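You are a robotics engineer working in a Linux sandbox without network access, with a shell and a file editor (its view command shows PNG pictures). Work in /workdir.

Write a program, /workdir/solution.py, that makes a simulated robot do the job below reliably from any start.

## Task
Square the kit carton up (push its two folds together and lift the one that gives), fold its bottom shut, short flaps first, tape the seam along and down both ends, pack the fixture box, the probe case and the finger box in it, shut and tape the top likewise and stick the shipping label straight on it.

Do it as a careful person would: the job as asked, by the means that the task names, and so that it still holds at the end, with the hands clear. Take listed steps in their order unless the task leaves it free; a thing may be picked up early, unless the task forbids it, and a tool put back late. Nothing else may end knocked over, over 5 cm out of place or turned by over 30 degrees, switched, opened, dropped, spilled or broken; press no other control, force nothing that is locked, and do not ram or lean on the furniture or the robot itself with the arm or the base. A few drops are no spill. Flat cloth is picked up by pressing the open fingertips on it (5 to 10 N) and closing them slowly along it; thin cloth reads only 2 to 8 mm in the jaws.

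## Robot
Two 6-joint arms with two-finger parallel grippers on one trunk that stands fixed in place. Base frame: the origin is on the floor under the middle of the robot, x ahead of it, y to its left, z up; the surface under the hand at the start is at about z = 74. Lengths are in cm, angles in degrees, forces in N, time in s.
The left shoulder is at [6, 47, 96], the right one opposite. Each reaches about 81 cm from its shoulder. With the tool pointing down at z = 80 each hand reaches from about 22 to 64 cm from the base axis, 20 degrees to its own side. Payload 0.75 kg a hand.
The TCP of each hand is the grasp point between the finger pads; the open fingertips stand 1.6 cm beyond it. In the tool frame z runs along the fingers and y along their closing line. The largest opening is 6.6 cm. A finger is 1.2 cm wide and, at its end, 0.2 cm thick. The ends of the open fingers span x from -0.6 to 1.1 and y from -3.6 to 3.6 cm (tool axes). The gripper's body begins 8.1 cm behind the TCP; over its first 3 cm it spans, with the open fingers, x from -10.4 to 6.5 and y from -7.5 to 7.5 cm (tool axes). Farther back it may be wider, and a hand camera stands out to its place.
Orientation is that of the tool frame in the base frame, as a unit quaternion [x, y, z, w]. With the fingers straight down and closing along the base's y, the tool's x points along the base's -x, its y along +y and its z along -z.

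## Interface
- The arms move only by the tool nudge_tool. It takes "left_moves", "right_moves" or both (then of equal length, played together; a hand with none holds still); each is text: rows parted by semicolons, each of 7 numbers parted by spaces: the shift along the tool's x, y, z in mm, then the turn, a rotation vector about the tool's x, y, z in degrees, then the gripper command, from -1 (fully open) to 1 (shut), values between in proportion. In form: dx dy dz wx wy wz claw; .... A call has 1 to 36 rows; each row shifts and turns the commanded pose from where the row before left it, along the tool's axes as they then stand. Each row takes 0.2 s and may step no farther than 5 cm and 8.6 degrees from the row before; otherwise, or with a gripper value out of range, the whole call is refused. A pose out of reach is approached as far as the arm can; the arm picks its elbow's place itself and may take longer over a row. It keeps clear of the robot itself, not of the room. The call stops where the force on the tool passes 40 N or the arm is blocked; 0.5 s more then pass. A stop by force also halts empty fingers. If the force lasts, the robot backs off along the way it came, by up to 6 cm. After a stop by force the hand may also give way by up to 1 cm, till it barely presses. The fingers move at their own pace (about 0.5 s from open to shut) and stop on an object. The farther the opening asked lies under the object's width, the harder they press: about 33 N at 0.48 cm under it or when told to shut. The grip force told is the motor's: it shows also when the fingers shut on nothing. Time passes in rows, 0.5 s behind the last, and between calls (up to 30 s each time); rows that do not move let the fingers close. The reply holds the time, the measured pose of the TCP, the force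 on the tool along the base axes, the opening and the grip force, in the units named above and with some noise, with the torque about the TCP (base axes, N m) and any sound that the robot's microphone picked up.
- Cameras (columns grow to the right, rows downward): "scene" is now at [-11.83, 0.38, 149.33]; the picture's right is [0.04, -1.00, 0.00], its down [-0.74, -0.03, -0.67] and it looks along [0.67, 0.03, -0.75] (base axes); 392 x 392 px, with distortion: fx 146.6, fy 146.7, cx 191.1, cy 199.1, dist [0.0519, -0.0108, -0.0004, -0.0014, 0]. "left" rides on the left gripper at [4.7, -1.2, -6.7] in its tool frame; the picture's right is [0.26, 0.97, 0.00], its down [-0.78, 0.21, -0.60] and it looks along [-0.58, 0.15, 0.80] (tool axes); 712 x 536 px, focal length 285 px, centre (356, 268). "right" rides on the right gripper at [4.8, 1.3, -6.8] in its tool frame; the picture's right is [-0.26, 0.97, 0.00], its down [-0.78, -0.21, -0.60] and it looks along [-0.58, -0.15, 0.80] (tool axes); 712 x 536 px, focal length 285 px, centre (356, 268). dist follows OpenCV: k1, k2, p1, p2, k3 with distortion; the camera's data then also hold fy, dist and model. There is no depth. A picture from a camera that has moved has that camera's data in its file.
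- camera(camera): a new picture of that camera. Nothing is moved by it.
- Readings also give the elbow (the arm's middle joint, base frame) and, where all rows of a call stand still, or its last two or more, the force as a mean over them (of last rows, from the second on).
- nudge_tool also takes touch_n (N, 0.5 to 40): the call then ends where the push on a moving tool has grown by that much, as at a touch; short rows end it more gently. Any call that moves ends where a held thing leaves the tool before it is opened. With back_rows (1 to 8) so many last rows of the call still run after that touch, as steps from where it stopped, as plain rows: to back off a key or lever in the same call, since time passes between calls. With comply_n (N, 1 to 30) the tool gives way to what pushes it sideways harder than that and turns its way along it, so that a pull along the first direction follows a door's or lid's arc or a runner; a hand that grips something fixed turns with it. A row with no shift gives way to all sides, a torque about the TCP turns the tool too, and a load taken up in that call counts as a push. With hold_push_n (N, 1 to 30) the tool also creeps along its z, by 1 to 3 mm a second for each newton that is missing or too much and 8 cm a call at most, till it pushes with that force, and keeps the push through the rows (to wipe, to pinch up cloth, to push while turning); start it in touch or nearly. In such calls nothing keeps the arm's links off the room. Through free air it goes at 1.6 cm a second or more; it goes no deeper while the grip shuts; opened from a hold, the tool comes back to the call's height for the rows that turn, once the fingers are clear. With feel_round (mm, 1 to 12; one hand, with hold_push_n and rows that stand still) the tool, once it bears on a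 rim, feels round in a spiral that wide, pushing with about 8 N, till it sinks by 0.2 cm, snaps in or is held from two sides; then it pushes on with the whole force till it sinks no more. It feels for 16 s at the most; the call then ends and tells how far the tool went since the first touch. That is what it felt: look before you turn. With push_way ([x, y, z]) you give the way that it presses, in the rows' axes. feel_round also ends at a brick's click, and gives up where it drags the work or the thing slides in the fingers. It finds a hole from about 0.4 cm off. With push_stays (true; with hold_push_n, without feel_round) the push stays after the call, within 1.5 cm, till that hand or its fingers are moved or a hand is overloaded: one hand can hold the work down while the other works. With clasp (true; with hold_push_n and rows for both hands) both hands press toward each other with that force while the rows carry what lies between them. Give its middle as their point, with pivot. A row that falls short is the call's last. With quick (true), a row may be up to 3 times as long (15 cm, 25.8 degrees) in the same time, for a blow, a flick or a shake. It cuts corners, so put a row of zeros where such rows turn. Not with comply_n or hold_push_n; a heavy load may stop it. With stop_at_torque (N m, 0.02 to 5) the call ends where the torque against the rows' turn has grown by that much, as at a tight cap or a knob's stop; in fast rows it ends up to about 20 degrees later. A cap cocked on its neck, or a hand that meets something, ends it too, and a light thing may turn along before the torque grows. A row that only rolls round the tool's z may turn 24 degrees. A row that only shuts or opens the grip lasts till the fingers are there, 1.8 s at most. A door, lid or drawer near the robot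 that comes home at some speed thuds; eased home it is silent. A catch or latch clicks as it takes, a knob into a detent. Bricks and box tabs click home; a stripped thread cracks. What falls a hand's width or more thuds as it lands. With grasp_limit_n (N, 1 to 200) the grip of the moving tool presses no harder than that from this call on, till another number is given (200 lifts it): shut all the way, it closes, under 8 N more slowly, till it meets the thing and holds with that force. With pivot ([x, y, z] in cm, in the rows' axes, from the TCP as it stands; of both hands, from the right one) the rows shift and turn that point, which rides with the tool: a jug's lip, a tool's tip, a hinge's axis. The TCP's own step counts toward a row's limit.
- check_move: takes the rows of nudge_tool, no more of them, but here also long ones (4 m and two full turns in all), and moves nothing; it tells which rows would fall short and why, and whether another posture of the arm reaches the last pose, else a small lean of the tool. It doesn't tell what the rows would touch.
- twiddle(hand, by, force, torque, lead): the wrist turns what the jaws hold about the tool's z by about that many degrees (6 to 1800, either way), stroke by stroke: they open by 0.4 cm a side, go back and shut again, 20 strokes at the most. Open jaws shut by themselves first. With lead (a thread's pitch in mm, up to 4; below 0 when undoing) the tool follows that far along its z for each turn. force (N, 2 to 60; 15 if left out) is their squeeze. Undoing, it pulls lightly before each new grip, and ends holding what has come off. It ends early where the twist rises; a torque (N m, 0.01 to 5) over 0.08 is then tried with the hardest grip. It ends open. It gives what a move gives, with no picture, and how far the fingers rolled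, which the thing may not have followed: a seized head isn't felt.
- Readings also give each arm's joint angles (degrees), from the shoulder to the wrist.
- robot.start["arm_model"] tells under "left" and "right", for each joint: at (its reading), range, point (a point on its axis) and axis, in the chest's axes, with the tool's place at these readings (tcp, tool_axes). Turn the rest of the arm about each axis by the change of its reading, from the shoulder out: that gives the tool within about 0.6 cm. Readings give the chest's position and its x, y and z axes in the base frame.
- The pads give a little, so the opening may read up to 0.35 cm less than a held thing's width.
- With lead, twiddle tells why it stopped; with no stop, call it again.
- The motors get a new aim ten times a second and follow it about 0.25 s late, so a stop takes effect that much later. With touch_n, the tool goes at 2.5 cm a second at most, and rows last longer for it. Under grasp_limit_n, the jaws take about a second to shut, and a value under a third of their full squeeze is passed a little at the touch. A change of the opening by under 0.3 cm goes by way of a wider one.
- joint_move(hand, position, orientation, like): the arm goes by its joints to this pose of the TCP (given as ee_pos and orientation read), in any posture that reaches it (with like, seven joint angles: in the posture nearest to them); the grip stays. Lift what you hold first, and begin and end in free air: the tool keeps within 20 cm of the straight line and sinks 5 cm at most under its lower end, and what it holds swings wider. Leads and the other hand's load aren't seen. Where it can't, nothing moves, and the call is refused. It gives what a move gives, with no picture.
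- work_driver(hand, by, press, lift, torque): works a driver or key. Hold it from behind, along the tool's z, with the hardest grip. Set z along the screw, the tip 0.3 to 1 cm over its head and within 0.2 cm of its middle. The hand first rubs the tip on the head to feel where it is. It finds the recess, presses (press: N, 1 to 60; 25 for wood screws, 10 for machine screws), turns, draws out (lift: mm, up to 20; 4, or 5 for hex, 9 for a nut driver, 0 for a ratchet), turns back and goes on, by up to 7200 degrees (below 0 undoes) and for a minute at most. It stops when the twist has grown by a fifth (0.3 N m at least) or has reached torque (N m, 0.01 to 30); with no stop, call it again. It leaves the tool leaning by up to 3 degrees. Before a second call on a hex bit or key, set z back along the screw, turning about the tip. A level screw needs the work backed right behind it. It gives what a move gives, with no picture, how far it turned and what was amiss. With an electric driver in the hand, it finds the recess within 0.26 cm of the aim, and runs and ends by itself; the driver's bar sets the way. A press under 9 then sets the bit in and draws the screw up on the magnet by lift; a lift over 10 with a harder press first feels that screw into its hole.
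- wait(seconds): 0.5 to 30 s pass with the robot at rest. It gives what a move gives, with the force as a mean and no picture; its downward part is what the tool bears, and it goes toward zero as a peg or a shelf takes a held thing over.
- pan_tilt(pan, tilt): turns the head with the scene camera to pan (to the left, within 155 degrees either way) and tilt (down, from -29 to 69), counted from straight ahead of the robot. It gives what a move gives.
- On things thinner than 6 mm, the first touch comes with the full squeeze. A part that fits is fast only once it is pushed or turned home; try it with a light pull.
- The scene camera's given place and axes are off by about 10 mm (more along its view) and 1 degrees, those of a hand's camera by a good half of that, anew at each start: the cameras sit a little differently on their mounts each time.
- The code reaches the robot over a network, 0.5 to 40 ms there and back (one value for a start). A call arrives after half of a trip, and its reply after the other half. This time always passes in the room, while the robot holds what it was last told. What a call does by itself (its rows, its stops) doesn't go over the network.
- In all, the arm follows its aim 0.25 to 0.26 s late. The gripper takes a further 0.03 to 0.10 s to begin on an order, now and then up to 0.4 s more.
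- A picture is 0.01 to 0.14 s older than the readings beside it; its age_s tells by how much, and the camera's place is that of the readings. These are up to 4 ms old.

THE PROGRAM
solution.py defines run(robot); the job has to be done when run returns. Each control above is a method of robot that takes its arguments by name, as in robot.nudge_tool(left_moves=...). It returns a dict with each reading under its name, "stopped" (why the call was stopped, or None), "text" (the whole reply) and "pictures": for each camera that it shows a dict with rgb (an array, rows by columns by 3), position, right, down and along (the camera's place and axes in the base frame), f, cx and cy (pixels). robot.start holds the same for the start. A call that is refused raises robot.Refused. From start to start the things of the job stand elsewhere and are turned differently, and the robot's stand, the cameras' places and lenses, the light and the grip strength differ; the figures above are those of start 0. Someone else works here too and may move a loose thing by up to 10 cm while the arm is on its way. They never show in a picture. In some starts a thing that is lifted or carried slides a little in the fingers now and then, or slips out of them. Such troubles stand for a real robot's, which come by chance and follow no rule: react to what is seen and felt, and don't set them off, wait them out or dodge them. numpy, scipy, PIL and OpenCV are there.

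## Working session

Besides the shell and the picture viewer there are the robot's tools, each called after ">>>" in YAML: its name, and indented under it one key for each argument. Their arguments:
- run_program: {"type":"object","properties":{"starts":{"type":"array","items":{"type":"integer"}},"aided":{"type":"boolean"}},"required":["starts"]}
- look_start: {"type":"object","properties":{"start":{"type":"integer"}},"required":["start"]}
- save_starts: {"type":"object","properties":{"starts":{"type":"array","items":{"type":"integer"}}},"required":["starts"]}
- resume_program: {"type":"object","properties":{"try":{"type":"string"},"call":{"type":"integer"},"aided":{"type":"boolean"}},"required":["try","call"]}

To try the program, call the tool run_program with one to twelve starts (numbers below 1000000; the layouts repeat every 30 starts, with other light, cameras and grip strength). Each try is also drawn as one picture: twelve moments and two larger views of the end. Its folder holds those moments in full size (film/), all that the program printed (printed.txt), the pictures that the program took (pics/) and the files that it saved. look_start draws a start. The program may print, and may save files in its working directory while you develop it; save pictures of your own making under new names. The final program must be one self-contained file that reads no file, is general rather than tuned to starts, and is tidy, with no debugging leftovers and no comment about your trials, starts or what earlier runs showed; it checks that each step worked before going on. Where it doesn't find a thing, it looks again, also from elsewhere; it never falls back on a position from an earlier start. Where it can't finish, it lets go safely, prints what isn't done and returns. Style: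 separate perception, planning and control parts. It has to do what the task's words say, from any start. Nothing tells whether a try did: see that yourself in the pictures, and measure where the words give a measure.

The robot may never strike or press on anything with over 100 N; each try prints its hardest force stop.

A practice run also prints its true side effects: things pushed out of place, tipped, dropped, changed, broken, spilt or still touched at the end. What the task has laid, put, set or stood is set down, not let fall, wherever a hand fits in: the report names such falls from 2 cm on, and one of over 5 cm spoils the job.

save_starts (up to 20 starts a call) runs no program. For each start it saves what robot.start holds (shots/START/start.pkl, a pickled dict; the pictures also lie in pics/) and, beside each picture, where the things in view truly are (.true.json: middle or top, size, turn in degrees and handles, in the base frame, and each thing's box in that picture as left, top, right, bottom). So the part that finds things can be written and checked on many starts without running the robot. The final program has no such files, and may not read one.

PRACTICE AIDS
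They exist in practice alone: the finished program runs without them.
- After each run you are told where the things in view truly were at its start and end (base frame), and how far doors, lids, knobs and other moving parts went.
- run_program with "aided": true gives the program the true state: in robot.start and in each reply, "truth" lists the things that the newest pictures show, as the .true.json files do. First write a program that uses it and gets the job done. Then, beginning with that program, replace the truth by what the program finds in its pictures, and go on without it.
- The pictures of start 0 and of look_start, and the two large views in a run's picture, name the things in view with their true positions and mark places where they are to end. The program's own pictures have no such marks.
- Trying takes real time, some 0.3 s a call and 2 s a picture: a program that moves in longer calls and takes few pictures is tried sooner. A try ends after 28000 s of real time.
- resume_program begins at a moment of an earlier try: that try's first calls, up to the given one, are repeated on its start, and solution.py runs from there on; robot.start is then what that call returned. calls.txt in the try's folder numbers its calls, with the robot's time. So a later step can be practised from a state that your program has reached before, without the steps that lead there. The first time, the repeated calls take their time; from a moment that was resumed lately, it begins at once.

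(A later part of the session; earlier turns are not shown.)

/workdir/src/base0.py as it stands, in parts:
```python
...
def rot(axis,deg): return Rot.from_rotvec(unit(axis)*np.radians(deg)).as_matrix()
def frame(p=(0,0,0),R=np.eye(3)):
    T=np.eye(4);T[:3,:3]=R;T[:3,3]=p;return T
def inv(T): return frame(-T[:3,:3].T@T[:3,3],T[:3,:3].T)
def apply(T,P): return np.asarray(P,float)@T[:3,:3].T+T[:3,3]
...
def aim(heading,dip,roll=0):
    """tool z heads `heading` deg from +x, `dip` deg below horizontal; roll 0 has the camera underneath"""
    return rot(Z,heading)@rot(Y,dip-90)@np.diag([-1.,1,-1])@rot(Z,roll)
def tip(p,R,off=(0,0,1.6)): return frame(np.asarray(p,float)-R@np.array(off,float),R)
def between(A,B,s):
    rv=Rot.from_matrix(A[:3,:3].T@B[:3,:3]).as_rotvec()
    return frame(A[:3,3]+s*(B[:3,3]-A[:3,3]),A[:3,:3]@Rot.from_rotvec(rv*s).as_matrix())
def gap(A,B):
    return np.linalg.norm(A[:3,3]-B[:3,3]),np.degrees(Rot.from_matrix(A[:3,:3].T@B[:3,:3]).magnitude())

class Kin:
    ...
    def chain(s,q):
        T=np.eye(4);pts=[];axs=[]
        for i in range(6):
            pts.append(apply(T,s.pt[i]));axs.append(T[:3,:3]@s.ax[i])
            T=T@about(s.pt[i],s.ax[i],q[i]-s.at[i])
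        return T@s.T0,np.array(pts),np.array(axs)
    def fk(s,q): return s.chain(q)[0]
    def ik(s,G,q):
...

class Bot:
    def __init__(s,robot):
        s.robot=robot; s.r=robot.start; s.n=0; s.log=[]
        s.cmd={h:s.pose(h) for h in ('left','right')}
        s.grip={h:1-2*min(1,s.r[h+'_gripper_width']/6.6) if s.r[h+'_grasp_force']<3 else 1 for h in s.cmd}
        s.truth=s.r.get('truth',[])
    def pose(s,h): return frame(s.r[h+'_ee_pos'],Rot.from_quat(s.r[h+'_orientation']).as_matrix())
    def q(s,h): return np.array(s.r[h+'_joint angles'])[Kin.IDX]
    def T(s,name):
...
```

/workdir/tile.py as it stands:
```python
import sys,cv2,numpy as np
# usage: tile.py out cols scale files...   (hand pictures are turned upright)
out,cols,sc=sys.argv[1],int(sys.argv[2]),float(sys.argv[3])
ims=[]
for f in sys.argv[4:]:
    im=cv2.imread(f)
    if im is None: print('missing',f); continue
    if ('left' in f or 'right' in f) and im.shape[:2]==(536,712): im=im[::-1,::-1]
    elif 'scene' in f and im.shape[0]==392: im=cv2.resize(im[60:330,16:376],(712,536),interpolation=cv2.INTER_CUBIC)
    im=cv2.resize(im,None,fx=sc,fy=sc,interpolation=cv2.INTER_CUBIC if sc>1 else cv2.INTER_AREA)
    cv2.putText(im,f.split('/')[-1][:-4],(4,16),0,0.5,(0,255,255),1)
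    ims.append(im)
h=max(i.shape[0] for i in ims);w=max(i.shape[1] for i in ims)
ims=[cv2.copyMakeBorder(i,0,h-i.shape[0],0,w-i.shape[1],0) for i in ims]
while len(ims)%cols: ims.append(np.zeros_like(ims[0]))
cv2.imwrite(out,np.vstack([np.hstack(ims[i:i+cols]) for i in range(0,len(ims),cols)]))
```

View /workdir/v/a.png

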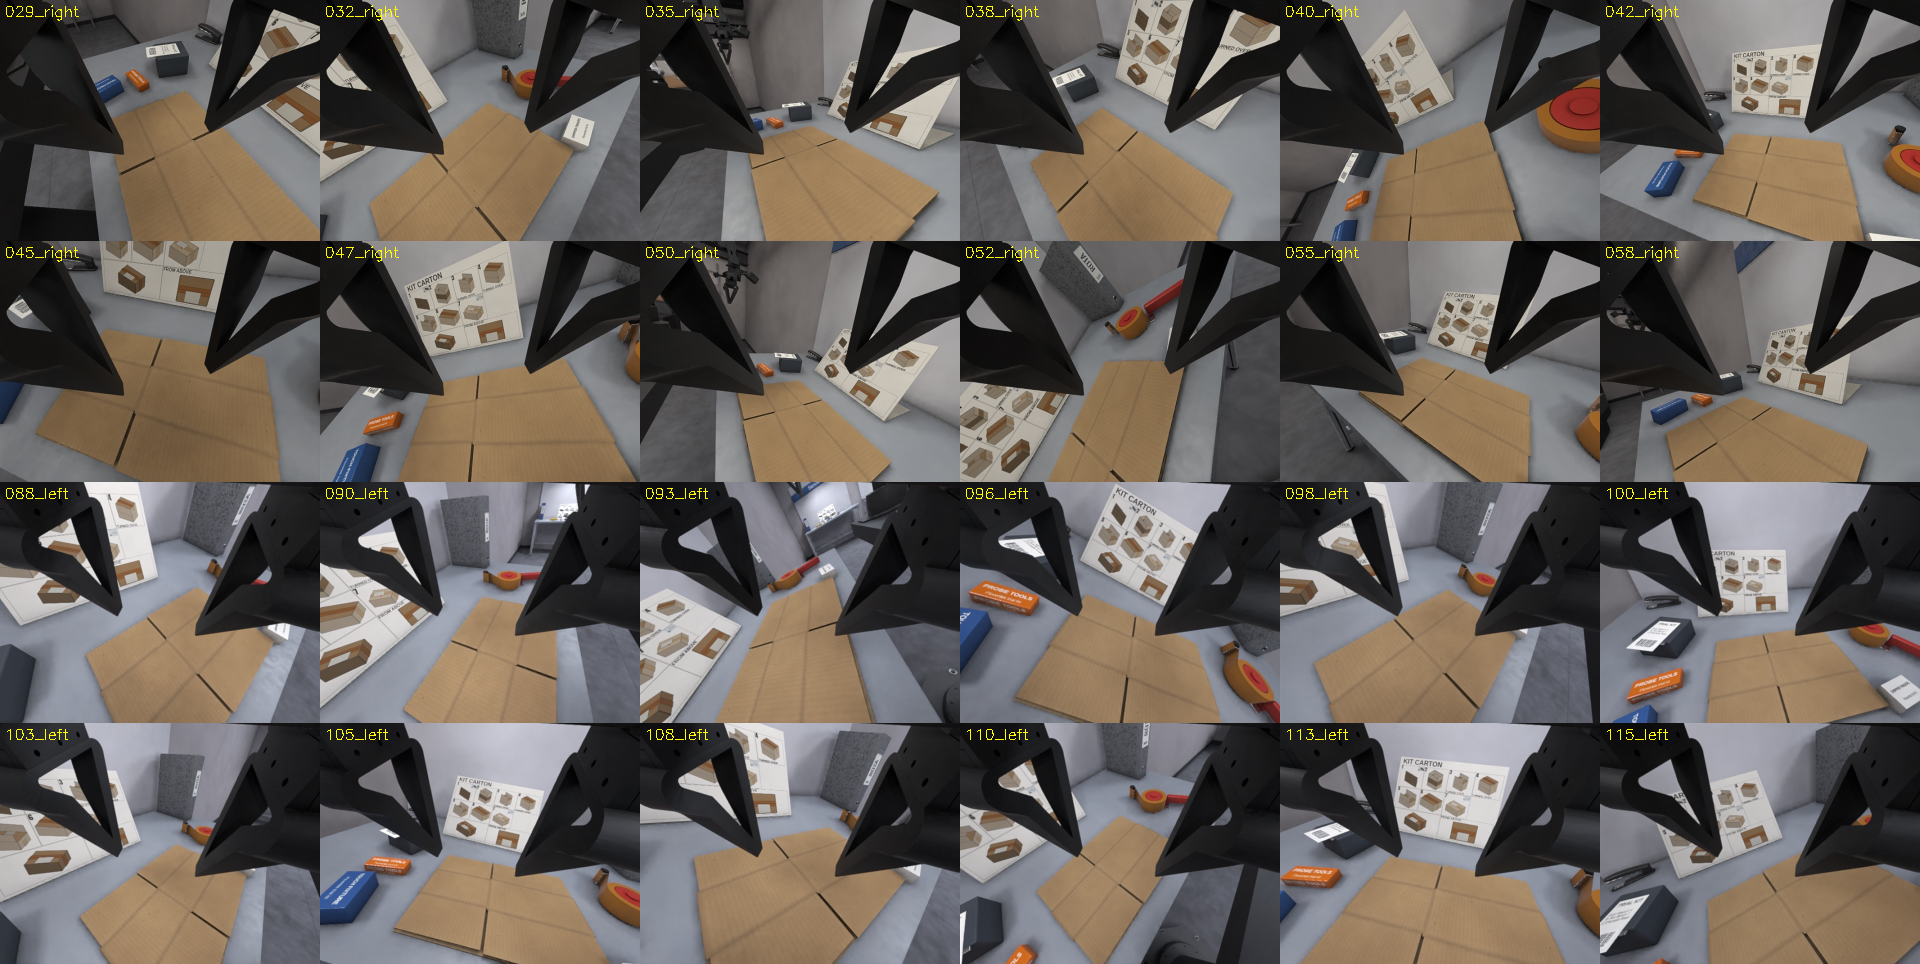

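```bash
cd /workdir; cat > src/vis0.py <<'E'
from scipy.optimize import least_squares
def cam_frame(p): return frame(p['position'],Rot.from_matrix(np.c_[p['right'],p['down'],p['along']]).as_matrix())
def rays(p,uv):
    uv=np.asarray(uv,float).reshape(-1,2)
    if 'dist' in p:
        K=np.array([[p['f'],0,p['cx']],[0,p.get('fy',p['f']),p['cy']],[0,0,1]])
        xy=cv2.undistortPoints(uv[:,None],K,np.asarray(p['dist'],float))[:,0]
    else: xy=(uv-[p['cx'],p['cy']])/p['f']
    d=np.c_[xy,np.ones(len(xy))]; return d/np.linalg.norm(d,axis=1)[:,None]
def project(p,C,P):
    d=apply(inv(C),np.atleast_2d(P)); xy=d[:,:2]/np.maximum(d[:,2:],1e-3)
    if 'dist' in p:
        k1,k2,p1,p2,k3=p['dist'];r2=np.minimum((xy**2).sum(1,keepdims=True),4);x,y=xy[:,:1],xy[:,1:]
        xy=xy*(1+k1*r2+k2*r2**2+k3*r2**3)+np.c_[2*p1*x*y+p2*(r2+2*x*x),p1*(r2+2*y*y)+2*p2*x*y]
    return xy*[p['f'],p.get('fy',p['f'])]+[p['cx'],p['cy']]
def twist(v): return frame(v[:3],Rot.from_rotvec(np.radians(v[3:6])).as_matrix())
EDGES=[(a,b,3-a-b,sa,sb) for a,b in ((0,1),(1,2),(2,0)) for sa in(-1,1) for sb in(-1,1)]
EA=np.array([np.eye(3)[a]*sa for a,b,c,sa,sb in EDGES]);EB=np.array([np.eye(3)[b]*sb for a,b,c,sa,sb in EDGES]);EC=np.cross(EA,EB)
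def outline_gap(Ts,halves,C,D):
    """signed angle from rays D (camera frame) to each box's outline: array boxes x rays"""
    B=inv(C)@Ts; R=B[:,:3,:3]; eye=-np.einsum('nji,nj->ni',R,B[:,:3,3])
    fa=eye@EA.T>halves@abs(EA).T; fb=eye@EB.T>halves@abs(EB).T
    n=np.cross((EA+EB)*halves[:,None]-eye[:,None],EC)
    n*=np.sign((n*(EA+EB)).sum(-1))[...,None]/np.linalg.norm(n,axis=-1,keepdims=True)
    g=np.einsum('nij,nej->nei',R,n)@D.T
    return np.where((fa!=fb)[...,None],g,-1).max(1)
def draw_boxes(im,p,C,Ts,halves,col=(0,255,0),k=1):
    for T,h in zip(Ts,halves):
        for a,b,c in zip(EA,EB,EC):
            P=apply(T,((a+b)+np.linspace(-1,1,12)[:,None]*c)*h); ok=apply(inv(C),P)[:,2]>1
            if ok.sum()>1: cv2.polylines(im,[np.clip((project(p,C,P[ok])+.5)*k*16-8,-1e6,1e6).astype(np.int32)],False,col,1,cv2.LINE_AA,4)
LEN,WID,TH=24.,17.,.35
def carton(T,skew,flaps=None,hl=5.05,hs=4.7,fl=8.5,slot=.3):
    """T: frame at middle of the front wall; x to the left end, y toward the back wall (when square), z to the top."""
    flaps=flaps or {}
    u=np.array([np.cos(np.radians(skew)),np.sin(np.radians(skew)),0])*[-1,1,1]
    Ts=[];H=[]
    for name,mid,along,half,h in (('f',np.zeros(3),X,LEN/2,hl),('b',u*WID,-X,LEN/2,hl),('l',X*LEN/2+u*WID/2,u,WID/2,hs),('r',-X*LEN/2+u*WID/2,-u,WID/2,hs)):
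        W=T@frame(mid,np.c_[along,np.cross(Z,along),Z])
        Ts.append(W);H.append([half,TH/2,h])
        for end,s in (('b',-1),('t',1)):
            Ts.append(W@frame(Z*s*h,rot(X,-s*flaps.get(name+end,0)))@frame(Z*s*fl/2));H.append([half-slot,TH/2,fl/2])
    return np.array(Ts),np.array(H)
E
cat > /tmp/cal.py <<'E'
exec(open('src/base0.py').read());exec(open('src/vis0.py').read())
import sys
L=pickle.load(open(sys.argv[1]+'/log.pkl','rb'))
T={t['name']:t for t in L['start']['truth']}
def masks(rgb):
    f=cv2.GaussianBlur(rgb.astype(np.float32),(0,0),.7)+4
    r,g,b=f[...,0],f[...,1],f[...,2]; v=f.max(2)
    a=np.log(r/g);c=np.log(g/b)
    return dict(card=(a+c>.28)&(a<.42)&(a>.08)&(c>.12)&(v>45),blue=(a+c<-.55)&(v>50),orange=(a>.45)&(c>.35)&(v>70)),v
def contour(p,m,v,C,Ts,H):
    n,lab,st,_=cv2.connectedComponentsWithStats(cv2.morphologyEx(m.astype(np.uint8),cv2.MORPH_OPEN,np.ones((3,3))))
    keep=np.zeros(m.shape,np.uint8)
    for i in range(1,n):
        if st[i,4]<150: continue
        yy,xx=np.nonzero(lab==i);k=slice(None,None,max(1,len(yy)//200))
        if (outline_gap(Ts,H,C,rays(p,np.c_[xx[k],yy[k]])).min(0)<.04).mean()>.7: keep[lab==i]=1
    cs,_=cv2.findContours(cv2.morphologyEx(keep,cv2.MORPH_CLOSE,np.ones((11,11))),cv2.RETR_EXTERNAL,cv2.CHAIN_APPROX_NONE)
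    if not cs: return np.zeros((0,2))
    P=np.vstack(cs)[:,0]; dark=cv2.dilate(cv2.morphologyEx((v<55).astype(np.uint8),cv2.MORPH_OPEN,np.ones((7,7))),np.ones((13,13)))
    ok=(dark[P[:,1],P[:,0]]==0)&(P.min(1)>3)&(P[:,0]<m.shape[1]-4)&(P[:,1]<m.shape[0]-4)
    return P[ok][::3]
c=T['kit carton']; Tc=frame([*c['centre'][:2],74.175],rot(Z,c['yaw']+90)@np.c_[Y,Z,X])
def models(g):
    M={'card':carton(Tc,2.,hl=g[0],hs=g[1],fl=g[2],slot=g[3])}
    Ts,H=M['card']; Ts[3:9,2,3]+=g[4]; Ts[6:9,2,3]-=0*g[4]
    for k,n in (('blue','fixture box'),('orange','probe case')):
        t=T[n];M[k]=(frame(t['centre'],rot(Z,t['yaw']))[None],np.array([t['size']])/2)
    return M
g=np.array([5.05,4.7,8.5,.3,.35])
M=models(g);obs=[];ims=[]
for e in L['log']:
    if e['cam']=='scene': continue
    p=e['pic'];C0=cam_frame(p);ms,v=masks(p['rgb'])
    P={k:contour(p,ms[k],v,C0,*M[k]) for k in M};D={k:rays(p,P[k]) for k in P if len(P[k])>5}
    res=lambda x,M=M,C0=C0,D=D:np.concatenate([outline_gap(*M[k],C0@twist(x),D[k]).min(0)*285+.5 for k in D]+[x/3])
    x=np.zeros(6)
    for fs in (8,3,1): x=least_squares(res,x,loss='cauchy',f_scale=fs).x
    obs.append([e,res,x,C0,P])
for it in range(3):
    r=least_squares(lambda g:(lambda M:np.concatenate([o[1](o[2],M) for o in obs]))(models(g)),g,loss='cauchy',f_scale=.7);g=r.x;M=models(g)
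    for o in obs: o[2]=least_squares(lambda x:o[1](x,M),o[2],loss='cauchy',f_scale=.7).x
print('geom',g)
out=[]
for e,res,x,C0,P in obs:
    h=e['cam'];Tt=frame(e['r'][h+'_ee_pos'],Rot.from_quat(e['r'][h+'_orientation']).as_matrix())
    Tr=C0@twist(x)@inv(C0)@Tt
    out.append(dict(h=h,q=np.array(e['r'][h+'_joint angles'])[Kin.IDX],T=Tt,C0=C0,C=C0@twist(x),res=np.median(abs(res(x,M))),F=e['r'][h+'_force']))
    if len(out)%4==0: print(h[0],out[-1]['q'].round(),'dp',Tr[:3,3]-Tt[:3,3],'drot(tool)',Rot.from_matrix(Tt[:3,:3].T@Tr[:3,:3]).as_rotvec(degrees=True),'res %.2f'%out[-1]['res'])
    im=e['pic']['rgb'][:,:,::-1].copy()
    for k in M:
        draw_boxes(im,e['pic'],C0@twist(x),*M[k])
        for q in P[k].astype(int): im[q[1],q[0]]=(0,0,255)
    ims.append(im[::-1,::-1])
pickle.dump(dict(obs=out,model=L['start']['arm_model']),open(sys.argv[1]+'/cal.pkl','wb'))
cv2.imwrite('v/a.png',np.vstack([np.hstack([ims[1],ims[7]]),np.hstack([ims[25],ims[33]])]))
E
time python3 /tmp/cal.py runs/005_start1;python3 /tmp/cal.py runs/005_start0
```

```text
geom [5.07 4.7  8.5  0.34 0.35]
r [61. 32. 47. -9. 95. 50.] dp [-0.08 -0.25  0.25] drot(tool) [-0.94  0.11 -2.45] res 0.22
r [ 46.  35.  42.   0. 103. -74.] dp [-0.17  0.04  0.21] drot(tool) [ 0.86 -1.94 -2.8 ] res 0.28
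r [57. 27. 66. -9. 79. 86.] dp [-0.14 -0.48  0.08] drot(tool) [-0.6   0.86 -2.4 ] res 0.28
r [ 62.   2.  90. -10.  69.  31.] dp [-0.33 -0.11  0.16] drot(tool) [-0.85 -0.77 -2.13] res 0.26
r [ 24.   5. 120.  45.  47. -90.] dp [0.2  0.02 0.08] drot(tool) [ 0.74 -1.72 -2.3 ] res 0.21
l [43.  7. 88. 10. 64. 24.] dp [ 0.13 -1.31  0.02] drot(tool) [-3.46 -4.2   1.38] res 0.23
l [ 52.  40.  55.  -3.  78. -51.] dp [-0.14 -1.87 -0.38] drot(tool) [-5.74  1.83  0.31] res 0.19
l [ 35.  13.  95.  28.  48. -72.] dp [-0.11 -1.55 -0.48] drot(tool) [-3.21  2.21  2.38] res 0.18
l [ 62.   6. 124. -43.  22.  -6.] dp [-1.49 -2.86  0.35] drot(tool) [-1.89 -3.57  3.2 ] res 0.25
l [ 58.  42.  20.  -5. 114. 104.] dp [-0.8  -0.84 -0.68] drot(tool) [ 4.6  -4.45 -2.49] res 0.29
l [61. 32. 46. -4. 99. -6.] dp [ 0.19 -2.01 -0.24] drot(tool) [-5.63 -2.09 -1.99] res 0.30
geom [5.07 4.72 8.5  0.35 0.35]
r [ 56.  42.  27.  -9. 103.  44.] dp [ 0.04 -0.41  0.01] drot(tool) [-2.44  3.22  1.75] res 0.27
r [ 56. -10. 132. -29.  24.  60.] dp [ 0.25 -0.62 -0.31] drot(tool) [0.2  1.53 5.59] res 0.33
r [52. 34. 55. -8. 83. 80.] dp [ 0.28 -0.06 -0.03] drot(tool) [0.25 3.6  2.89] res 0.19
r [56.  8. 83. -8. 70. 24.] dp [-0.26 -0.49 -0.16] drot(tool) [-3.09  2.24  3.55] res 0.29
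r [ 68.   2. 122. -51.  37. 147.] dp [ 0.78 -1.35 -0.63] drot(tool) [ 1.47 -0.48  4.77] res 0.22
l [39. 15. 77. 11. 68. 20.] dp [-1.01  0.31  1.23] drot(tool) [-1.87  1.59  0.56] res 0.36
l [ 48.  50.  37.  -2.  86. -56.] dp [-0.41  1.1   1.29] drot(tool) [0.64 1.61 0.09] res 0.18
l [46. 30. 68. -0. 68. -7.] dp [-0.53  0.63  1.33] drot(tool) [-0.21  2.39  0.22] res 0.24
l [49. 14. 97.  4. 41. 46.] dp [-0.86  0.11  1.09] drot(tool) [-2.    1.19  0.74] res 0.32
l [ 70.  23.  80. -25.  64.  75.] dp [-0.89 -0.11  1.04] drot(tool) [-2.31 -0.41  0.35] res 0.29
l [ 59.  35.  60. -23.  73.  22.] dp [-0.73  0.59  0.96] drot(tool) [-1.12  1.35  0.38] res 0.21
real	0m8.517s
user	0m9.941s
sys	0m0.244s
```

View /workdir/v/a.png

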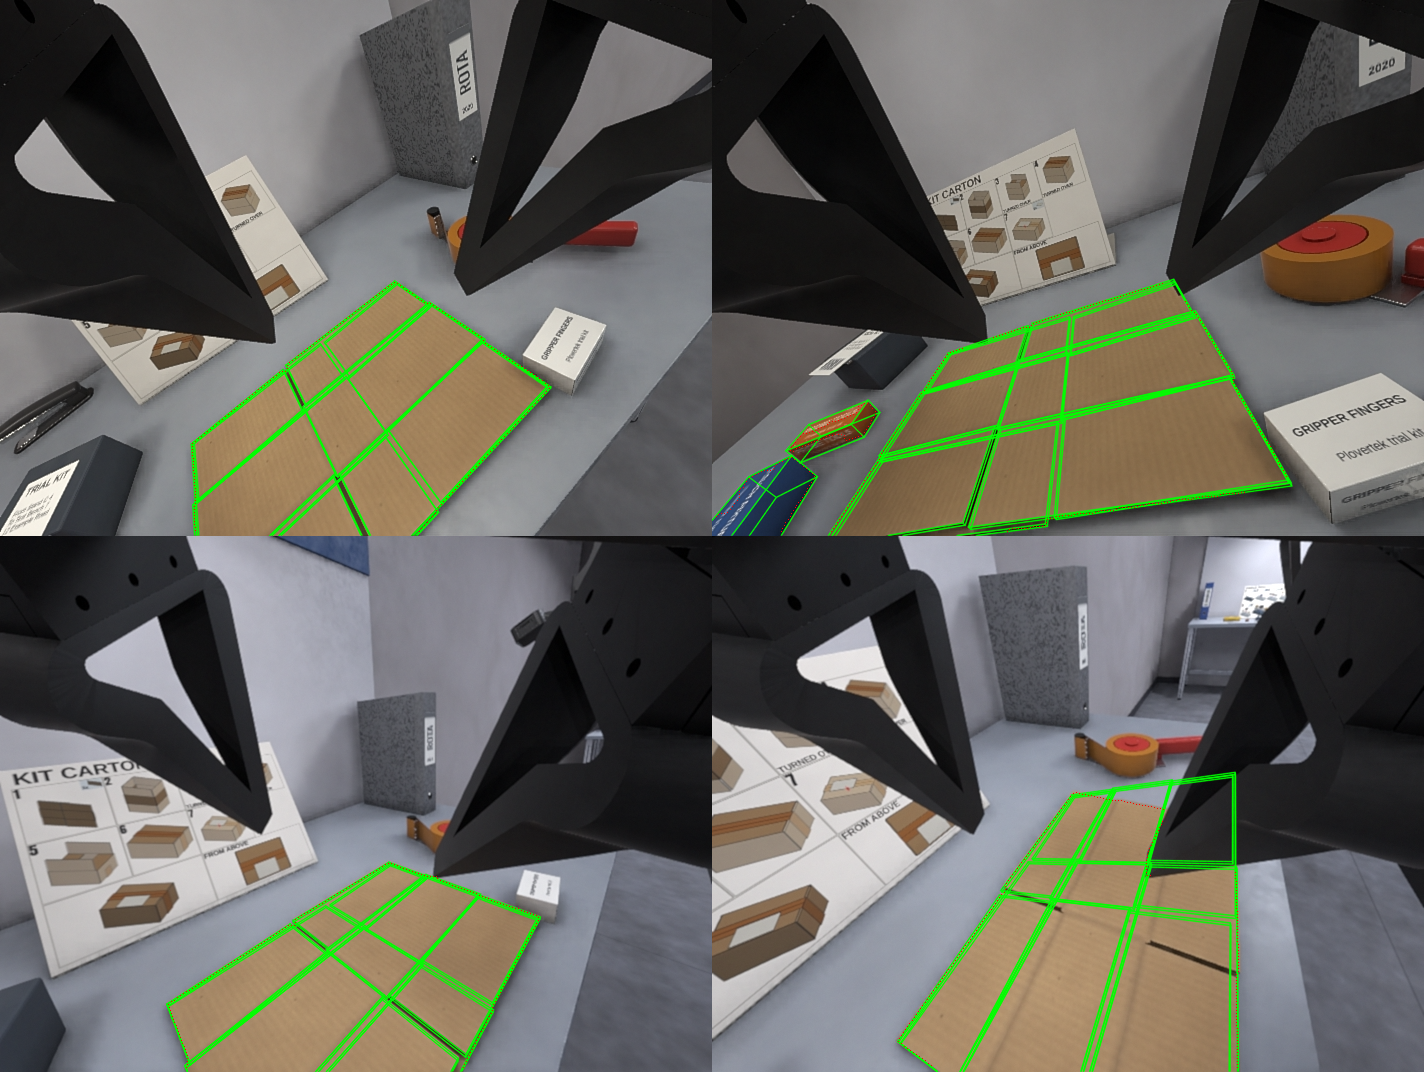

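```bash
cd /workdir; cat > /tmp/cal2.py <<'E'
exec(open('src/base0.py').read());exec(open('src/vis0.py').read())
import sys
def grav(K,q):
    T,p,a=K.chain(q)
    com=[(p[1]+p[2])/2,(p[2]+p[4])/2,T[:3,3]+T[:3,:3]@[-.5,0,-12]];m=[.8,.7,.8];first=[1,2,5]
    tau=np.zeros(6)
    for c,mm,f in zip(com,m,first):
        for j in range(f+1): tau[j]+=np.cross(c-p[j],[0,0,-9.81*mm])@a[j]/100
    return tau
for run in sys.argv[1:]:
  D=pickle.load(open(run+'/cal.pkl','rb'))
  for h in ('right','left'):
    K=Kin(D['model'][h],np.array([0,0,96.]));O=[o for o in D['obs'] if o['h']==h]
    print(run,h,'fk err',np.max([gap(K.fk(o['q']),o['T']) for o in O],0))
    for o in O: o['tau']=grav(K,o['q'])
    def res(x,mode):
        r=[]
        for o in O:
            dq=x[:6].copy()
            if mode>=1: dq+=np.r_[0,x[12:14],x[14],x[15],0]*o['tau']
            if mode>=2: dq+=np.r_[0,0,0,x[16],x[17],0]*np.tanh(o['tau']/.05)
            Tt=K.fk(o['q']+dq)@inv(K.fk(o['q']))@o['T']
            C=Tt@inv(o['T'])@o['C0']@twist(x[6:12]); E=inv(C)@o['C']
            r.append(np.r_[E[:3,3]*2,Rot.from_matrix(E[:3,:3]).as_rotvec(degrees=True)])
        return np.r_[np.ravel(r),x[:6]*.03,x[6:12]*.2,x[12:]*.01]
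    for mode in (0,1,2):
        s=least_squares(res,np.zeros(18),args=(mode,),loss='cauchy',f_scale=.3)
        r=s.fun[:-18].reshape(-1,6)/[2,2,2,1,1,1]
        print('  mode',mode,'dq',s.x[:6],'cam',s.x[6:12],'k',s.x[12:],'med',np.median(abs(r),0))
E
python3 /tmp/cal2.py runs/005_start0 runs/005_start1
```

```text
runs/005_start0 right fk err [0.11 0.15]
  mode 0 dq [-1.67  0.03 -0.07  3.68  1.2   0.72] cam [ 0.08  0.02 -0.12  0.2   0.53  0.62] k [0. 0. 0. 0. 0. 0.] med [0.15 0.1  0.05 0.17 0.18 0.1 ]
  mode 1 dq [-1.67  0.37 -0.35  3.68  1.31  0.71] cam [ 0.08  0.05 -0.16  0.2   0.52  0.63] k [-0.04  0.07 -0.4  -0.93  0.    0.  ] med [0.13 0.12 0.06 0.17 0.15 0.11]
  mode 2 dq [-1.68  0.37 -0.39  3.68  1.26  0.71] cam [ 0.08  0.05 -0.16  0.21  0.52  0.63] k [-0.04  0.08 -0.41 -1.02  0.    0.07] med [0.13 0.12 0.06 0.17 0.15 0.11]
runs/005_start0 left fk err [0.09 0.21]
  mode 0 dq [-0.    0.89 -1.31 -0.74  2.22 -0.14] cam [-0.39  0.36 -1.55 -0.11  0.26  0.12] k [0. 0. 0. 0. 0. 0.] med [0.16 0.13 0.06 0.13 0.12 0.15]
  mode 1 dq [ 0.    1.33 -2.19 -0.76  2.27 -0.13] cam [-0.38  0.4  -1.57 -0.15  0.25  0.11] k [-0.06  0.26  0.18 -0.45  0.    0.  ] med [0.17 0.11 0.07 0.12 0.1  0.14]
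  mode 2 dq [-0.    1.35 -2.27 -0.75  0.85 -0.14] cam [-0.39  0.4  -1.56 -0.19  0.25  0.11] k [-0.06  0.27 -0.07 -0.93  0.06  1.57] med [0.16 0.11 0.08 0.1  0.1  0.14]
runs/005_start1 right fk err [0.07 0.16]
  mode 0 dq [-0.37 -0.65  0.33  1.19 -0.23 -2.96] cam [-0.11 -0.26  0.18 -0.7  -0.04 -0.09] k [0. 0. 0. 0. 0. 0.] med [0.15 0.09 0.1  0.2  0.17 0.14]
  mode 1 dq [-0.38 -0.67  0.57  1.32 -0.09 -2.99] cam [-0.1  -0.24  0.22 -0.83 -0.06 -0.09] k [ 0.   -0.07  1.62 -0.12  0.    0.  ] med [0.13 0.09 0.09 0.18 0.21 0.13]
  mode 2 dq [-0.4  -0.69  0.56  1.33 -0.06 -3.01] cam [-0.1  -0.25  0.22 -0.8  -0.07 -0.1 ] k [ 0.   -0.06  1.84  0.23 -0.06 -0.14] med [0.13 0.09 0.08 0.16 0.22 0.11]
runs/005_start1 left fk err [0.07 0.19]
  mode 0 dq [ 3.    0.32 -0.27 -5.5  -2.53  3.8 ] cam [-0.1  -0.05  0.59 -0.27  0.71  0.43] k [0. 0. 0. 0. 0. 0.] med [0.17 0.14 0.13 0.38 0.3  0.23]
  mode 1 dq [ 3.05  0.15  2.92 -5.48 -2.36  3.84] cam [-0.06 -0.21  0.71 -0.15  0.75  0.47] k [ 0.   -0.95 -0.27  0.18  0.    0.  ] med [0.19 0.12 0.13 0.26 0.23 0.22]
  mode 2 dq [ 3.06  0.07  3.22 -5.43 -2.07  3.81] cam [-0.04 -0.23  0.72 -0.08  0.81  0.46] k [ 0.01 -1.03 -1.91  0.81  0.34 -0.45] med [0.16 0.12 0.1  0.35 0.16 0.14]
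```

```bash
cd /workdir
python3 - <<'E'
s=open('src/base0.py').read()
i=s.index('class Bot:')
s=s[:i]+'''
LOG=open('log.txt','w')
def log(*a): print(*a,file=LOG,flush=True)
HANDS=('left','right')
class Bot:
    def __init__(s,robot,dq,model,state=None):
        s.robot=robot; s.r=robot.start; s.n=0; s.log=[]; s.dq={h:np.array(dq[h],float) for h in dq}; s.lag=[]
        s.K={h:Kin(model[h],np.array([0,0,96.])) for h in HANDS}
        s.sent={h:s.read(h) for h in HANDS}
        s.cmd={h:s.pose(h) for h in HANDS}
        s.grip={h:-1 for h in HANDS}; s.mem={}
        s.truth=s.r.get('truth',[])
        if state: s.__dict__.update(state)
    def ck(s,name):
        pickle.dump({k:getattr(s,k) for k in ('sent','cmd','grip','n','mem')},open('ck_%s.pkl'%name,'wb')); log('CHECKPOINT',name,s.n)
    def read(s,h): return frame(s.r[h+'_ee_pos'],Rot.from_quat(s.r[h+'_orientation']).as_matrix())
    def pose(s,h):
        K=s.K[h];q=s.q(h);return K.fk(q+s.dq[h])@inv(K.fk(q))@s.read(h)
    def q(s,h): return np.array(s.r[h+'_joint angles'])[Kin.IDX]
    def T(s,name):
        for t in s.truth:
            if t['name']==name: return t
    def angles(s):
        o=[]
        for t in sorted(s.truth,key=lambda t:t['name']):
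            if 'now' in t: o.append('%s=%.0f'%(''.join(w[0] for w in t['name'].split()[2:] if w!='flap'),t['now']))
        for n in ('kit carton','red tape gun'):
            c=s.T(n)
            if c: o.append('%s%s y%.0f t%.0f'%(n[4],c['centre'],c['yaw'],c['tilt']))
        return ' '.join(o)
    def report(s,hands,tag=''):
        r=s.r
        for h in hands:
            P=s.pose(h)
            log('#%d %s %s p%s e%s %.0fd F%s w%.2f g%.0f q%s'%(s.n,tag,h[0],P[:3,3].round(1),(P[:3,3]-s.cmd[h][:3,3]).round(1),gap(P,s.cmd[h])[1],np.array(r[h+'_force']).round().astype(int),r[h+'_gripper_width'],r[h+'_grasp_force'],s.q(h).round().astype(int)))
        for l in r['text'].split('\\n'):
            k=l.split(':')[0]
            if not (k.startswith(('left_','right_','chest','head','truth')) or k=='t' or 'joints allow' in k): log('    !',l[:250])
        if s.truth: log('     ',s.angles())
    def move(s,left=None,right=None,gl=None,gr=None,step=3.,turn=7.,hold=0,tag='',quiet=False,**opt):
        paths={h:(p if isinstance(p,list) else [p]) for h,p in (('left',left),('right',right)) if p is not None}
        for h,g in (('left',gl),('right',gr)):
            if g is not None:
                s.grip[h]=g; paths.setdefault(h,[s.cmd[h]])
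        n=max(map(len,paths.values())); seq={h:[s.cmd[h]] for h in paths}
        for i in range(n):
            goal={h:p[min(i,len(p)-1)] for h,p in paths.items()}; a={h:seq[h][-1] for h in paths}
            k=max(1,max(int(np.ceil(max(gap(a[h],goal[h])[0]/step,gap(a[h],goal[h])[1]/turn)-1e-6)) for h in paths))
            for h in paths: seq[h]+=[between(a[h],goal[h],(j+1)/k) for j in range(k)]
        for h in paths: seq[h]+=[seq[h][-1]]*hold
        N=len(next(iter(seq.values())))-1
        for i in range(0,N,36):
            args={};Q={}
            for h,P in seq.items():
                rows=[];K=s.K[h];q=s.q(h)+s.dq[h];Q[h]=[];last=P[i]
                for G in P[i+1:i+37]:
                    if G is last: D=np.eye(4)
                    else:
                        q,e=K.ik(G,q); B=K.fk(q-s.dq[h])@inv(K.fk(q))@G; Q[h].append(q-s.dq[h])
                        D=inv(s.sent[h])@B; s.sent[h]=B
                    last=G
                    rows.append(' '.join('%.3f'%v for v in [*D[:3,3]*10,*Rot.from_matrix(D[:3,:3]).as_rotvec(degrees=True),s.grip[h]]))
                args[h+'_moves']='; '.join(rows); s.cmd[h]=P[min(i+36,N)]
            q0={h:s.q(h) for h in paths}
            s.r=s.robot.nudge_tool(**args,**opt); s.n+=1; s.truth=s.r.get('truth',[])
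            for h in paths: s.lag.append((h,q0[h],Q[h],s.q(h),s.r['stopped'],tag))
            if not quiet or s.r['stopped'] or 'out of reach' in s.r['text']: s.report(paths,tag)
            if s.r['stopped'] or 'out of reach' in s.r['text']:
                for h in paths: s.cmd[h]=s.pose(h); s.sent[h]=s.read(h)
                return False
        return True
    def wait(s,t):
        s.r=s.robot.wait(seconds=t); s.n+=1; s.truth=s.r.get('truth',[]); log('#%d wait'%s.n,s.angles())
    def pic(s,*cams):
        for cam in cams:
            c=s.robot.camera(camera=cam); s.n+=1; s.truth=c.get('truth',[])
            p=c['pictures'][cam]
            s.log.append(dict(cam=cam,n=s.n,pic=p,r={k:v for k,v in s.r.items() if k not in('pictures','text')},truth=s.truth,pose={h:s.pose(h) for h in HANDS},read={h:s.read(h) for h in HANDS}))
        log('#%d pic'%s.n,cams,s.angles())
        return p
    def save(s,name='log.pkl'): pickle.dump(dict(start=s.robot.start,log=s.log,lag=s.lag),open(name,'wb'))
def shift(T,d): return frame(d)@T
DQ0=dict(right=[-1.67,0.03,-0.07,3.68,1.2,0.72],left=[0,0.89,-1.31,-0.74,2.22,-0.14])
CAM0=dict(right=[0.08,0.02,-0.12,0.2,0.53,0.62],left=[-0.39,0.36,-1.55,-0.11,0.26,0.12])
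MODEL0=%r
'''.replace('%r',repr(__import__('pickle').load(open('shots/0/start.pkl','rb'))['arm_model']))
open('src/base1.py','w').write(s)
E
cat > mk.sh <<'E'
#!/bin/bash
# mk.sh exp.py [checkpoint.pkl]
if [ -n "$2" ]; then ST=$(python3 -c "import base64;print('STATE=pickle.loads(__import__(\"base64\").b64decode(%r))'%base64.b64encode(open('$2','rb').read()))"); else ST="STATE=None"; fi
(cat src/base1.py src/vis0.py; echo "$ST"; cat $1) > solution.py
E
chmod +x mk.sh
cat > src/e2.py <<'E'
def run(robot):
    b=Bot(robot,DQ0,MODEL0,STATE)
    # look at the left gripper from the right camera
    b.move(left=frame([38,8,97],aim(0,90)),right=frame([32,-16,100],aim(75,15)),tag='look')
    b.pic('right')
    b.move(left=frame([38,8,97],aim(-90,90)),tag='look'); b.pic('right')
    b.move(left=frame([38,4,97],aim(-75,5)),right=frame([32,-18,100],aim(75,15)),tag='look'); b.pic('right')
    RL=aim(-70,55,0);RR=aim(90,55)
    b.move(left=tip([46,19,86],RL),right=tip([48,-28.5,84],RR),gl=1,gr=1)
    b.move(left=tip([46,18.2,75.0],RL),right=tip([48,-28,75.0],RR),step=1.5)
    b.move(left=tip([46,18.2,74.4],RL),right=tip([48,-28,74.4],RR),step=.3)
    b.pic('left','right','scene')
    b.move(left=tip([46,16.2,74.4],RL),right=tip([48,-26,74.4],RR),step=.3,tag='near')
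    b.pic('right')
    def arc(a,r=16.9): return tip([48,-8.5-r*np.cos(np.radians(a)),74.3+r*np.sin(np.radians(a))],RR)
    for a in (1,5,10,20,35,50):
        b.move(right=arc(a,16.8),step=.5,tag='a%d'%a)
        if a in (10,50): b.pic('right','scene')
    b.ck('a')
    b.save()
E
./mk.sh src/e2.py
```

```text
(no output)
```

>>> run_program:
  starts: [0]
  aided: true

```text
start 0: the program ran to its end; ended at 28 s after 24 calls; force stops 0; side effects: none; picture: runs/006_start0/film.png
truly, at the start (base frame, cm): kit carton middle [48.0, 3.5, 74.2], turned -90.0 degrees; fixture box middle [37.5, 27.2, 76.2], turned -162.0 degrees; kit carton inside top [43.5, 3.5, 82.8], turned -90.0 degrees; probe case middle [48.6, 27.9, 75.4], turned -80.0 degrees; finger box middle [35.8, -29.9, 75.7], turned -81.0 degrees; shipping label middle [60.7, 31.7, 81.5], turned -107.0 degrees; kit carton back bottom flap middle [38.6, -13.5, 75.2], turned to 0.0 degrees (shut 90.0, open 0.0); kit carton back wall middle [48.0, -13.5, 75.2], turned to 178.0 degrees (shut 90.0, open 0.0); kit carton front bottom flap middle [38.6, 3.5, 74.2], turned to 0.0 degrees (shut 90.0, open 0.0); kit carton left bottom flap middle [39.0, 7.0, 74.9], turned to 0.0 degrees (shut 90.0, open 0.0); kit carton left wall middle [48.0, 7.0, 74.9], turned to 2.0 degrees (shut 90.0, open 0.0); kit carton back top flap middle [57.4, -13.5, 75.2], turned to 0.0 degrees (shut 90.0, open 0.0); label feeder middle [63.2, 30.9, 77.7], turned -107.0 degrees; kit carton left top flap middle [57.0, 7.0, 74.9], turned to 0.0 degrees (shut 90.0, open 0.0); kit carton front top flap middle [57.4, 3.5, 74.2], turned to 0.0 degrees (shut 90.0, open 0.0); red tape gun middle [51.6, -42.4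, 76.9], turned 26.0 degrees
truly, at the end (base frame, cm): kit carton middle [48.0, 4.1, 74.2], turned -90.0 degrees; fixture box middle [37.5, 27.2, 76.2], turned -162.0 degrees; kit carton inside top [43.6, 4.1, 82.8], turned -90.0 degrees; probe case middle [48.6, 27.9, 75.4], turned -80.0 degrees; finger box middle [35.8, -29.9, 75.7], turned -81.0 degrees; shipping label middle [60.7, 31.7, 81.5], turned -107.0 degrees; kit carton left wall middle [48.0, 7.6, 74.9], turned to 2.0 degrees (shut 90.0, open 0.0); kit carton left bottom flap middle [39.0, 7.6, 74.9], turned to 0.0 degrees (shut 90.0, open 0.0); kit carton back wall middle [48.0, -12.9, 75.2], turned to 178.0 degrees (shut 90.0, open 0.0); kit carton left top flap middle [57.0, 7.6, 74.9], turned to 0.0 degrees (shut 90.0, open 0.0); kit carton front bottom flap middle [38.6, 4.1, 74.2], turned to 0.0 degrees (shut 90.0, open 0.0); kit carton back bottom flap middle [38.6, -12.9, 75.2], turned to 0.0 degrees (shut 90.0, open 0.0); kit carton back top flap middle [57.4, -12.9, 75.2], turned to 0.0 degrees (shut 90.0, open 0.0); kit carton front top flap middle [57.4, 4.1, 74.2], turned to 0.0 degrees (shut 90.0, open 0.0); label feeder middle [63.2, 30.9, 77.7], turned -107.0 degrees; red tape gun middle [51.6, -42.4, 76.9], turned 26.0 degrees
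truly, parts that move: kit carton back bottom flap turns from 90 (shut) to 0 (open) degrees: 0 at the start, 0 to 0 on the way, 0 at the end; kit carton back wall turns from 90 (shut) to 0 (open) degrees: 178 at the start, 178 to 178 on the way, 178 at the end; kit carton front bottom flap turns from 90 (shut) to 0 (open) degrees: 0 at the start, 0 to 0 on the way, 0 at the end; kit carton left bottom flap turns from 90 (shut) to 0 (open) degrees: 0 at the start, 0 to 0 on the way, 0 at the end; kit carton left wall turns from 90 (shut) to 0 (open) degrees: 2 at the start, 2 to 2 on the way, 2 at the end; kit carton back top flap turns from 90 (shut) to 0 (open) degrees: 0 at the start, 0 to 0 on the way, 0 at the end; kit carton left top flap turns from 90 (shut) to 0 (open) degrees: 0 at the start, 0 to 0 on the way, 0 at the end; kit carton front top flap turns from 90 (shut) to 0 (open) degrees: 0 at the start, 0 to 0 on the way, 0 at the end
```

```bash
cd /workdir; cat > last.sh <<'E'
#!/bin/bash
ls -dt /workdir/runs/*/ | head -1 | sed 's:/$::'
E
chmod +x last.sh; R=$(./last.sh); echo $R; cat $R/log.txt; python3 tile.py v/a.png 4 0.7 $(ls $R/pics/*.png | grep -v /000)
```

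```text
/workdir/runs/006_start0
#1 look l p[38.1  8.4 96.9] e[ 0.1  0.4 -0.1] 1d F[-7  8 -3] w6.61 g0 q[50 30 64  0 84 51]
#1 look r p[ 32.  -15.8 100.6] e[-0.   0.2  0.6] 1d F[0 3 3] w6.59 g0 q[  33   -6  140  111   46 -138]
      bb=0 bt=0 bw=178 fb=0 ft=0 lb=0 lt=0 lw=2 c[48.0, 3.5, 74.2] y-90 t0 t[51.6, -42.4, 76.9] y26 t0
#2 pic ('right',) bb=0 bt=0 bw=178 fb=0 lb=0 lt=0 lw=2 c[48.0, 3.5, 74.2] y-90 t0 t[51.6, -42.4, 76.9] y26 t0
#3 look l p[38.2  8.2 96.9] e[ 0.2  0.2 -0.1] 1d F[0 0 1] w6.61 g0 q[ 50  30  64   0  85 -39]
      bb=0 bt=0 bw=178 fb=0 lb=0 lt=0 lw=2 c[48.0, 3.5, 74.2] y-90 t0 t[51.6, -42.4, 76.9] y26 t0
#4 pic ('right',) bb=0 bt=0 bw=178 fb=0 lb=0 lt=0 lw=2 c[48.0, 3.5, 74.2] y-90 t0 t[51.6, -42.4, 76.9] y26 t0
#5 look l p[38.4  4.  97.4] e[ 0.4 -0.   0.4] 1d F[ 1 -1  3] w6.61 g0 q[  41   20  119  136   50 -153]
#5 look r p[ 32.  -17.7 100.1] e[-0.   0.3  0.1] 0d F[ 3  3 -2] w6.59 g0 q[  28   -7  142  107   50 -138]
      bb=0 bt=0 bw=178 fb=0 lb=0 lt=0 lw=2 c[48.0, 3.5, 74.2] y-90 t0 t[51.6, -42.4, 76.9] y26 t0
#6 pic ('right',) bb=0 bt=0 bw=178 fb=0 lb=0 lt=0 lw=2 c[48.0, 3.5, 74.2] y-90 t0 t[51.6, -42.4, 76.9] y26 t0
#7  l p[45.2 19.7 87.2] e[-0.4 -0.1 -0.1] 0d F[-6  3  0] w0.00 g26 q[ 25  19 111  48  32 -81]
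#7  r p[ 47.6 -28.9  85.3] e[-0.4  0.5  0. ] 1d F[-7 -1  0] w0.00 g23 q[  10   26  102   41   54 -110]
      bb=0 bt=0 bw=178 fb=0 lb=0 lt=0 lw=2 c[48.0, 3.5, 74.2] y-90 t0 t[51.6, -42.4, 76.9] y26 t0
#8  l p[45.7 19.2 76.5] e[0.  0.2 0.2] 0d F[-4  2  4] w0.00 g26 q[  25   34  110   70   23 -106]
#8  r p[ 48.1 -28.8  76.7] e[0.1 0.2 0.4] 1d F[1 0 2] w0.00 g24 q[  10   38  102   49   46 -121]
      bb=0 bt=0 bw=178 fb=0 lb=0 lt=0 lw=2 c[48.0, 3.5, 74.2] y-90 t0 t[51.6, -42.4, 76.9] y26 t0
#9  l p[45.7 19.2 76. ] e[0.  0.2 0.3] 0d F[-3  3  3] w0.00 g26 q[  25   35  110   72   23 -108]
#9  r p[ 48.  -28.8  76. ] e[-0.   0.1  0.3] 1d F[-2 -1  3] w0.00 g23 q[  10   39  102   49   45 -122]
      bb=0 bt=0 bw=178 fb=0 lb=0 lt=0 lw=2 c[48.0, 3.5, 74.2] y-90 t0 t[51.6, -42.4, 76.9] y26 t0
#12 pic ('left', 'right', 'scene') bt=0 bw=178 fb=0 lb=0 lt=0 lw=2 rb=-0 rt=-0 rw=2 c[48.0, 3.5, 74.2] y-90 t0 t[51.6, -42.4, 76.9] y26 t0
#13 near l p[45.7 17.3 75.8] e[0.1 0.3 0.1] 0d F[-5  3  3] w0.00 g26 q[  28   36  108   70   22 -105]
#13 near r p[ 47.7 -26.8  75.9] e[-0.3  0.1  0.1] 1d F[-5 -2  3] w0.00 g23 q[  13   40  101   50   44 -120]
      bb=0 bw=178 fb=0 lb=0 lt=0 lw=2 rb=-0 rt=-0 rw=2 c[48.0, 3.5, 74.2] y-90 t0 t[51.6, -42.4, 76.9] y26 t0
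#14 pic ('right',) bb=0 bw=178 fb=0 lb=0 lt=0 lw=2 rb=-0 rt=-0 rw=2 c[48.0, 3.5, 74.2] y-90 t0 t[51.6, -42.4, 76.9] y26 t0
#15 a1 r p[ 47.8 -26.1  75.9] e[-0.2  0.1  0. ] 1d F[-6 -2  2] w0.00 g23 q[  14   40  101   50   44 -119]
      bb=0 bw=178 fb=0 lb=0 lt=0 lw=2 rb=-0 rt=-0 rw=2 c[48.0, 4.1, 74.2] y-90 t0 t[51.6, -42.4, 76.9] y26 t0
#16 a5 r p[ 47.5 -26.1  76.2] e[-0.5  0.  -0.9] 2d F[ 1 -1 -5] w0.00 g23 q[  14   39  101   49   45 -117]
      bb=0 bw=178 fb=0 lb=0 lt=0 lw=2 rb=-0 rt=-0 rw=2 c[48.0, 4.1, 74.2] y-90 t0 t[51.6, -42.4, 76.9] y26 t0
#17 a10 r p[ 47.6 -26.   77.6] e[-0.4 -0.  -1. ] 1d F[ 2  0 -3] w0.00 g24 q[  14   38  101   48   46 -115]
      bb=0 bw=178 fb=0 lb=0 lt=0 lw=2 rb=-0 rt=-0 rw=2 c[48.0, 4.1, 74.2] y-90 t0 t[51.6, -42.4, 76.9] y26 t0
#19 pic ('right', 'scene') bb=0 bw=178 fb=0 lb=0 lt=0 lw=2 rb=-0 rt=-0 rw=2 c[48.0, 4.1, 74.2] y-90 t0 t[51.6, -42.4, 76.9] y26 t0
#20 a20 r p[ 47.5 -25.2  80.4] e[-0.5  0.  -0.9] 1d F[ 1 -1 -3] w0.00 g24 q[  15   34  101   45   48 -111]
      bb=0 bt=0 bw=178 fb=0 lb=0 lt=0 lw=2 rb=-0 rt=-0 rw=2 c[48.0, 4.1, 74.2] y-90 t0
#21 a35 r p[ 47.6 -23.3  84.3] e[-0.4 -0.1 -1. ] 2d F[ 0 -1 -4] w0.00 g23 q[  18   30   98   41   51 -102]
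      bb=0 bt=0 bw=178 fb=0 lb=0 lt=0 lw=2 rb=-0 rt=-0 rw=2 c[48.0, 4.1, 74.2] y-90 t0
#22 a50 r p[ 47.7 -20.4  87.3] e[-0.3 -0.2 -1.1] 2d F[-1 -1 -4] w0.00 g24 q[ 21  28  94  38  53 -95]
      bb=0 bt=0 bw=178 fb=0 lb=0 lt=0 lw=2 rb=-0 rt=-0 rw=2 c[48.0, 4.1, 74.2] y-90 t0
#24 pic ('right', 'scene') bb=0 bt=0 bw=178 fb=0 ft=0 lb=0 lt=0 lw=2 c[48.0, 4.1, 74.2] y-90 t0 t[51.6, -42.4, 76.9] y26 t0
CHECKPOINT a 24
```

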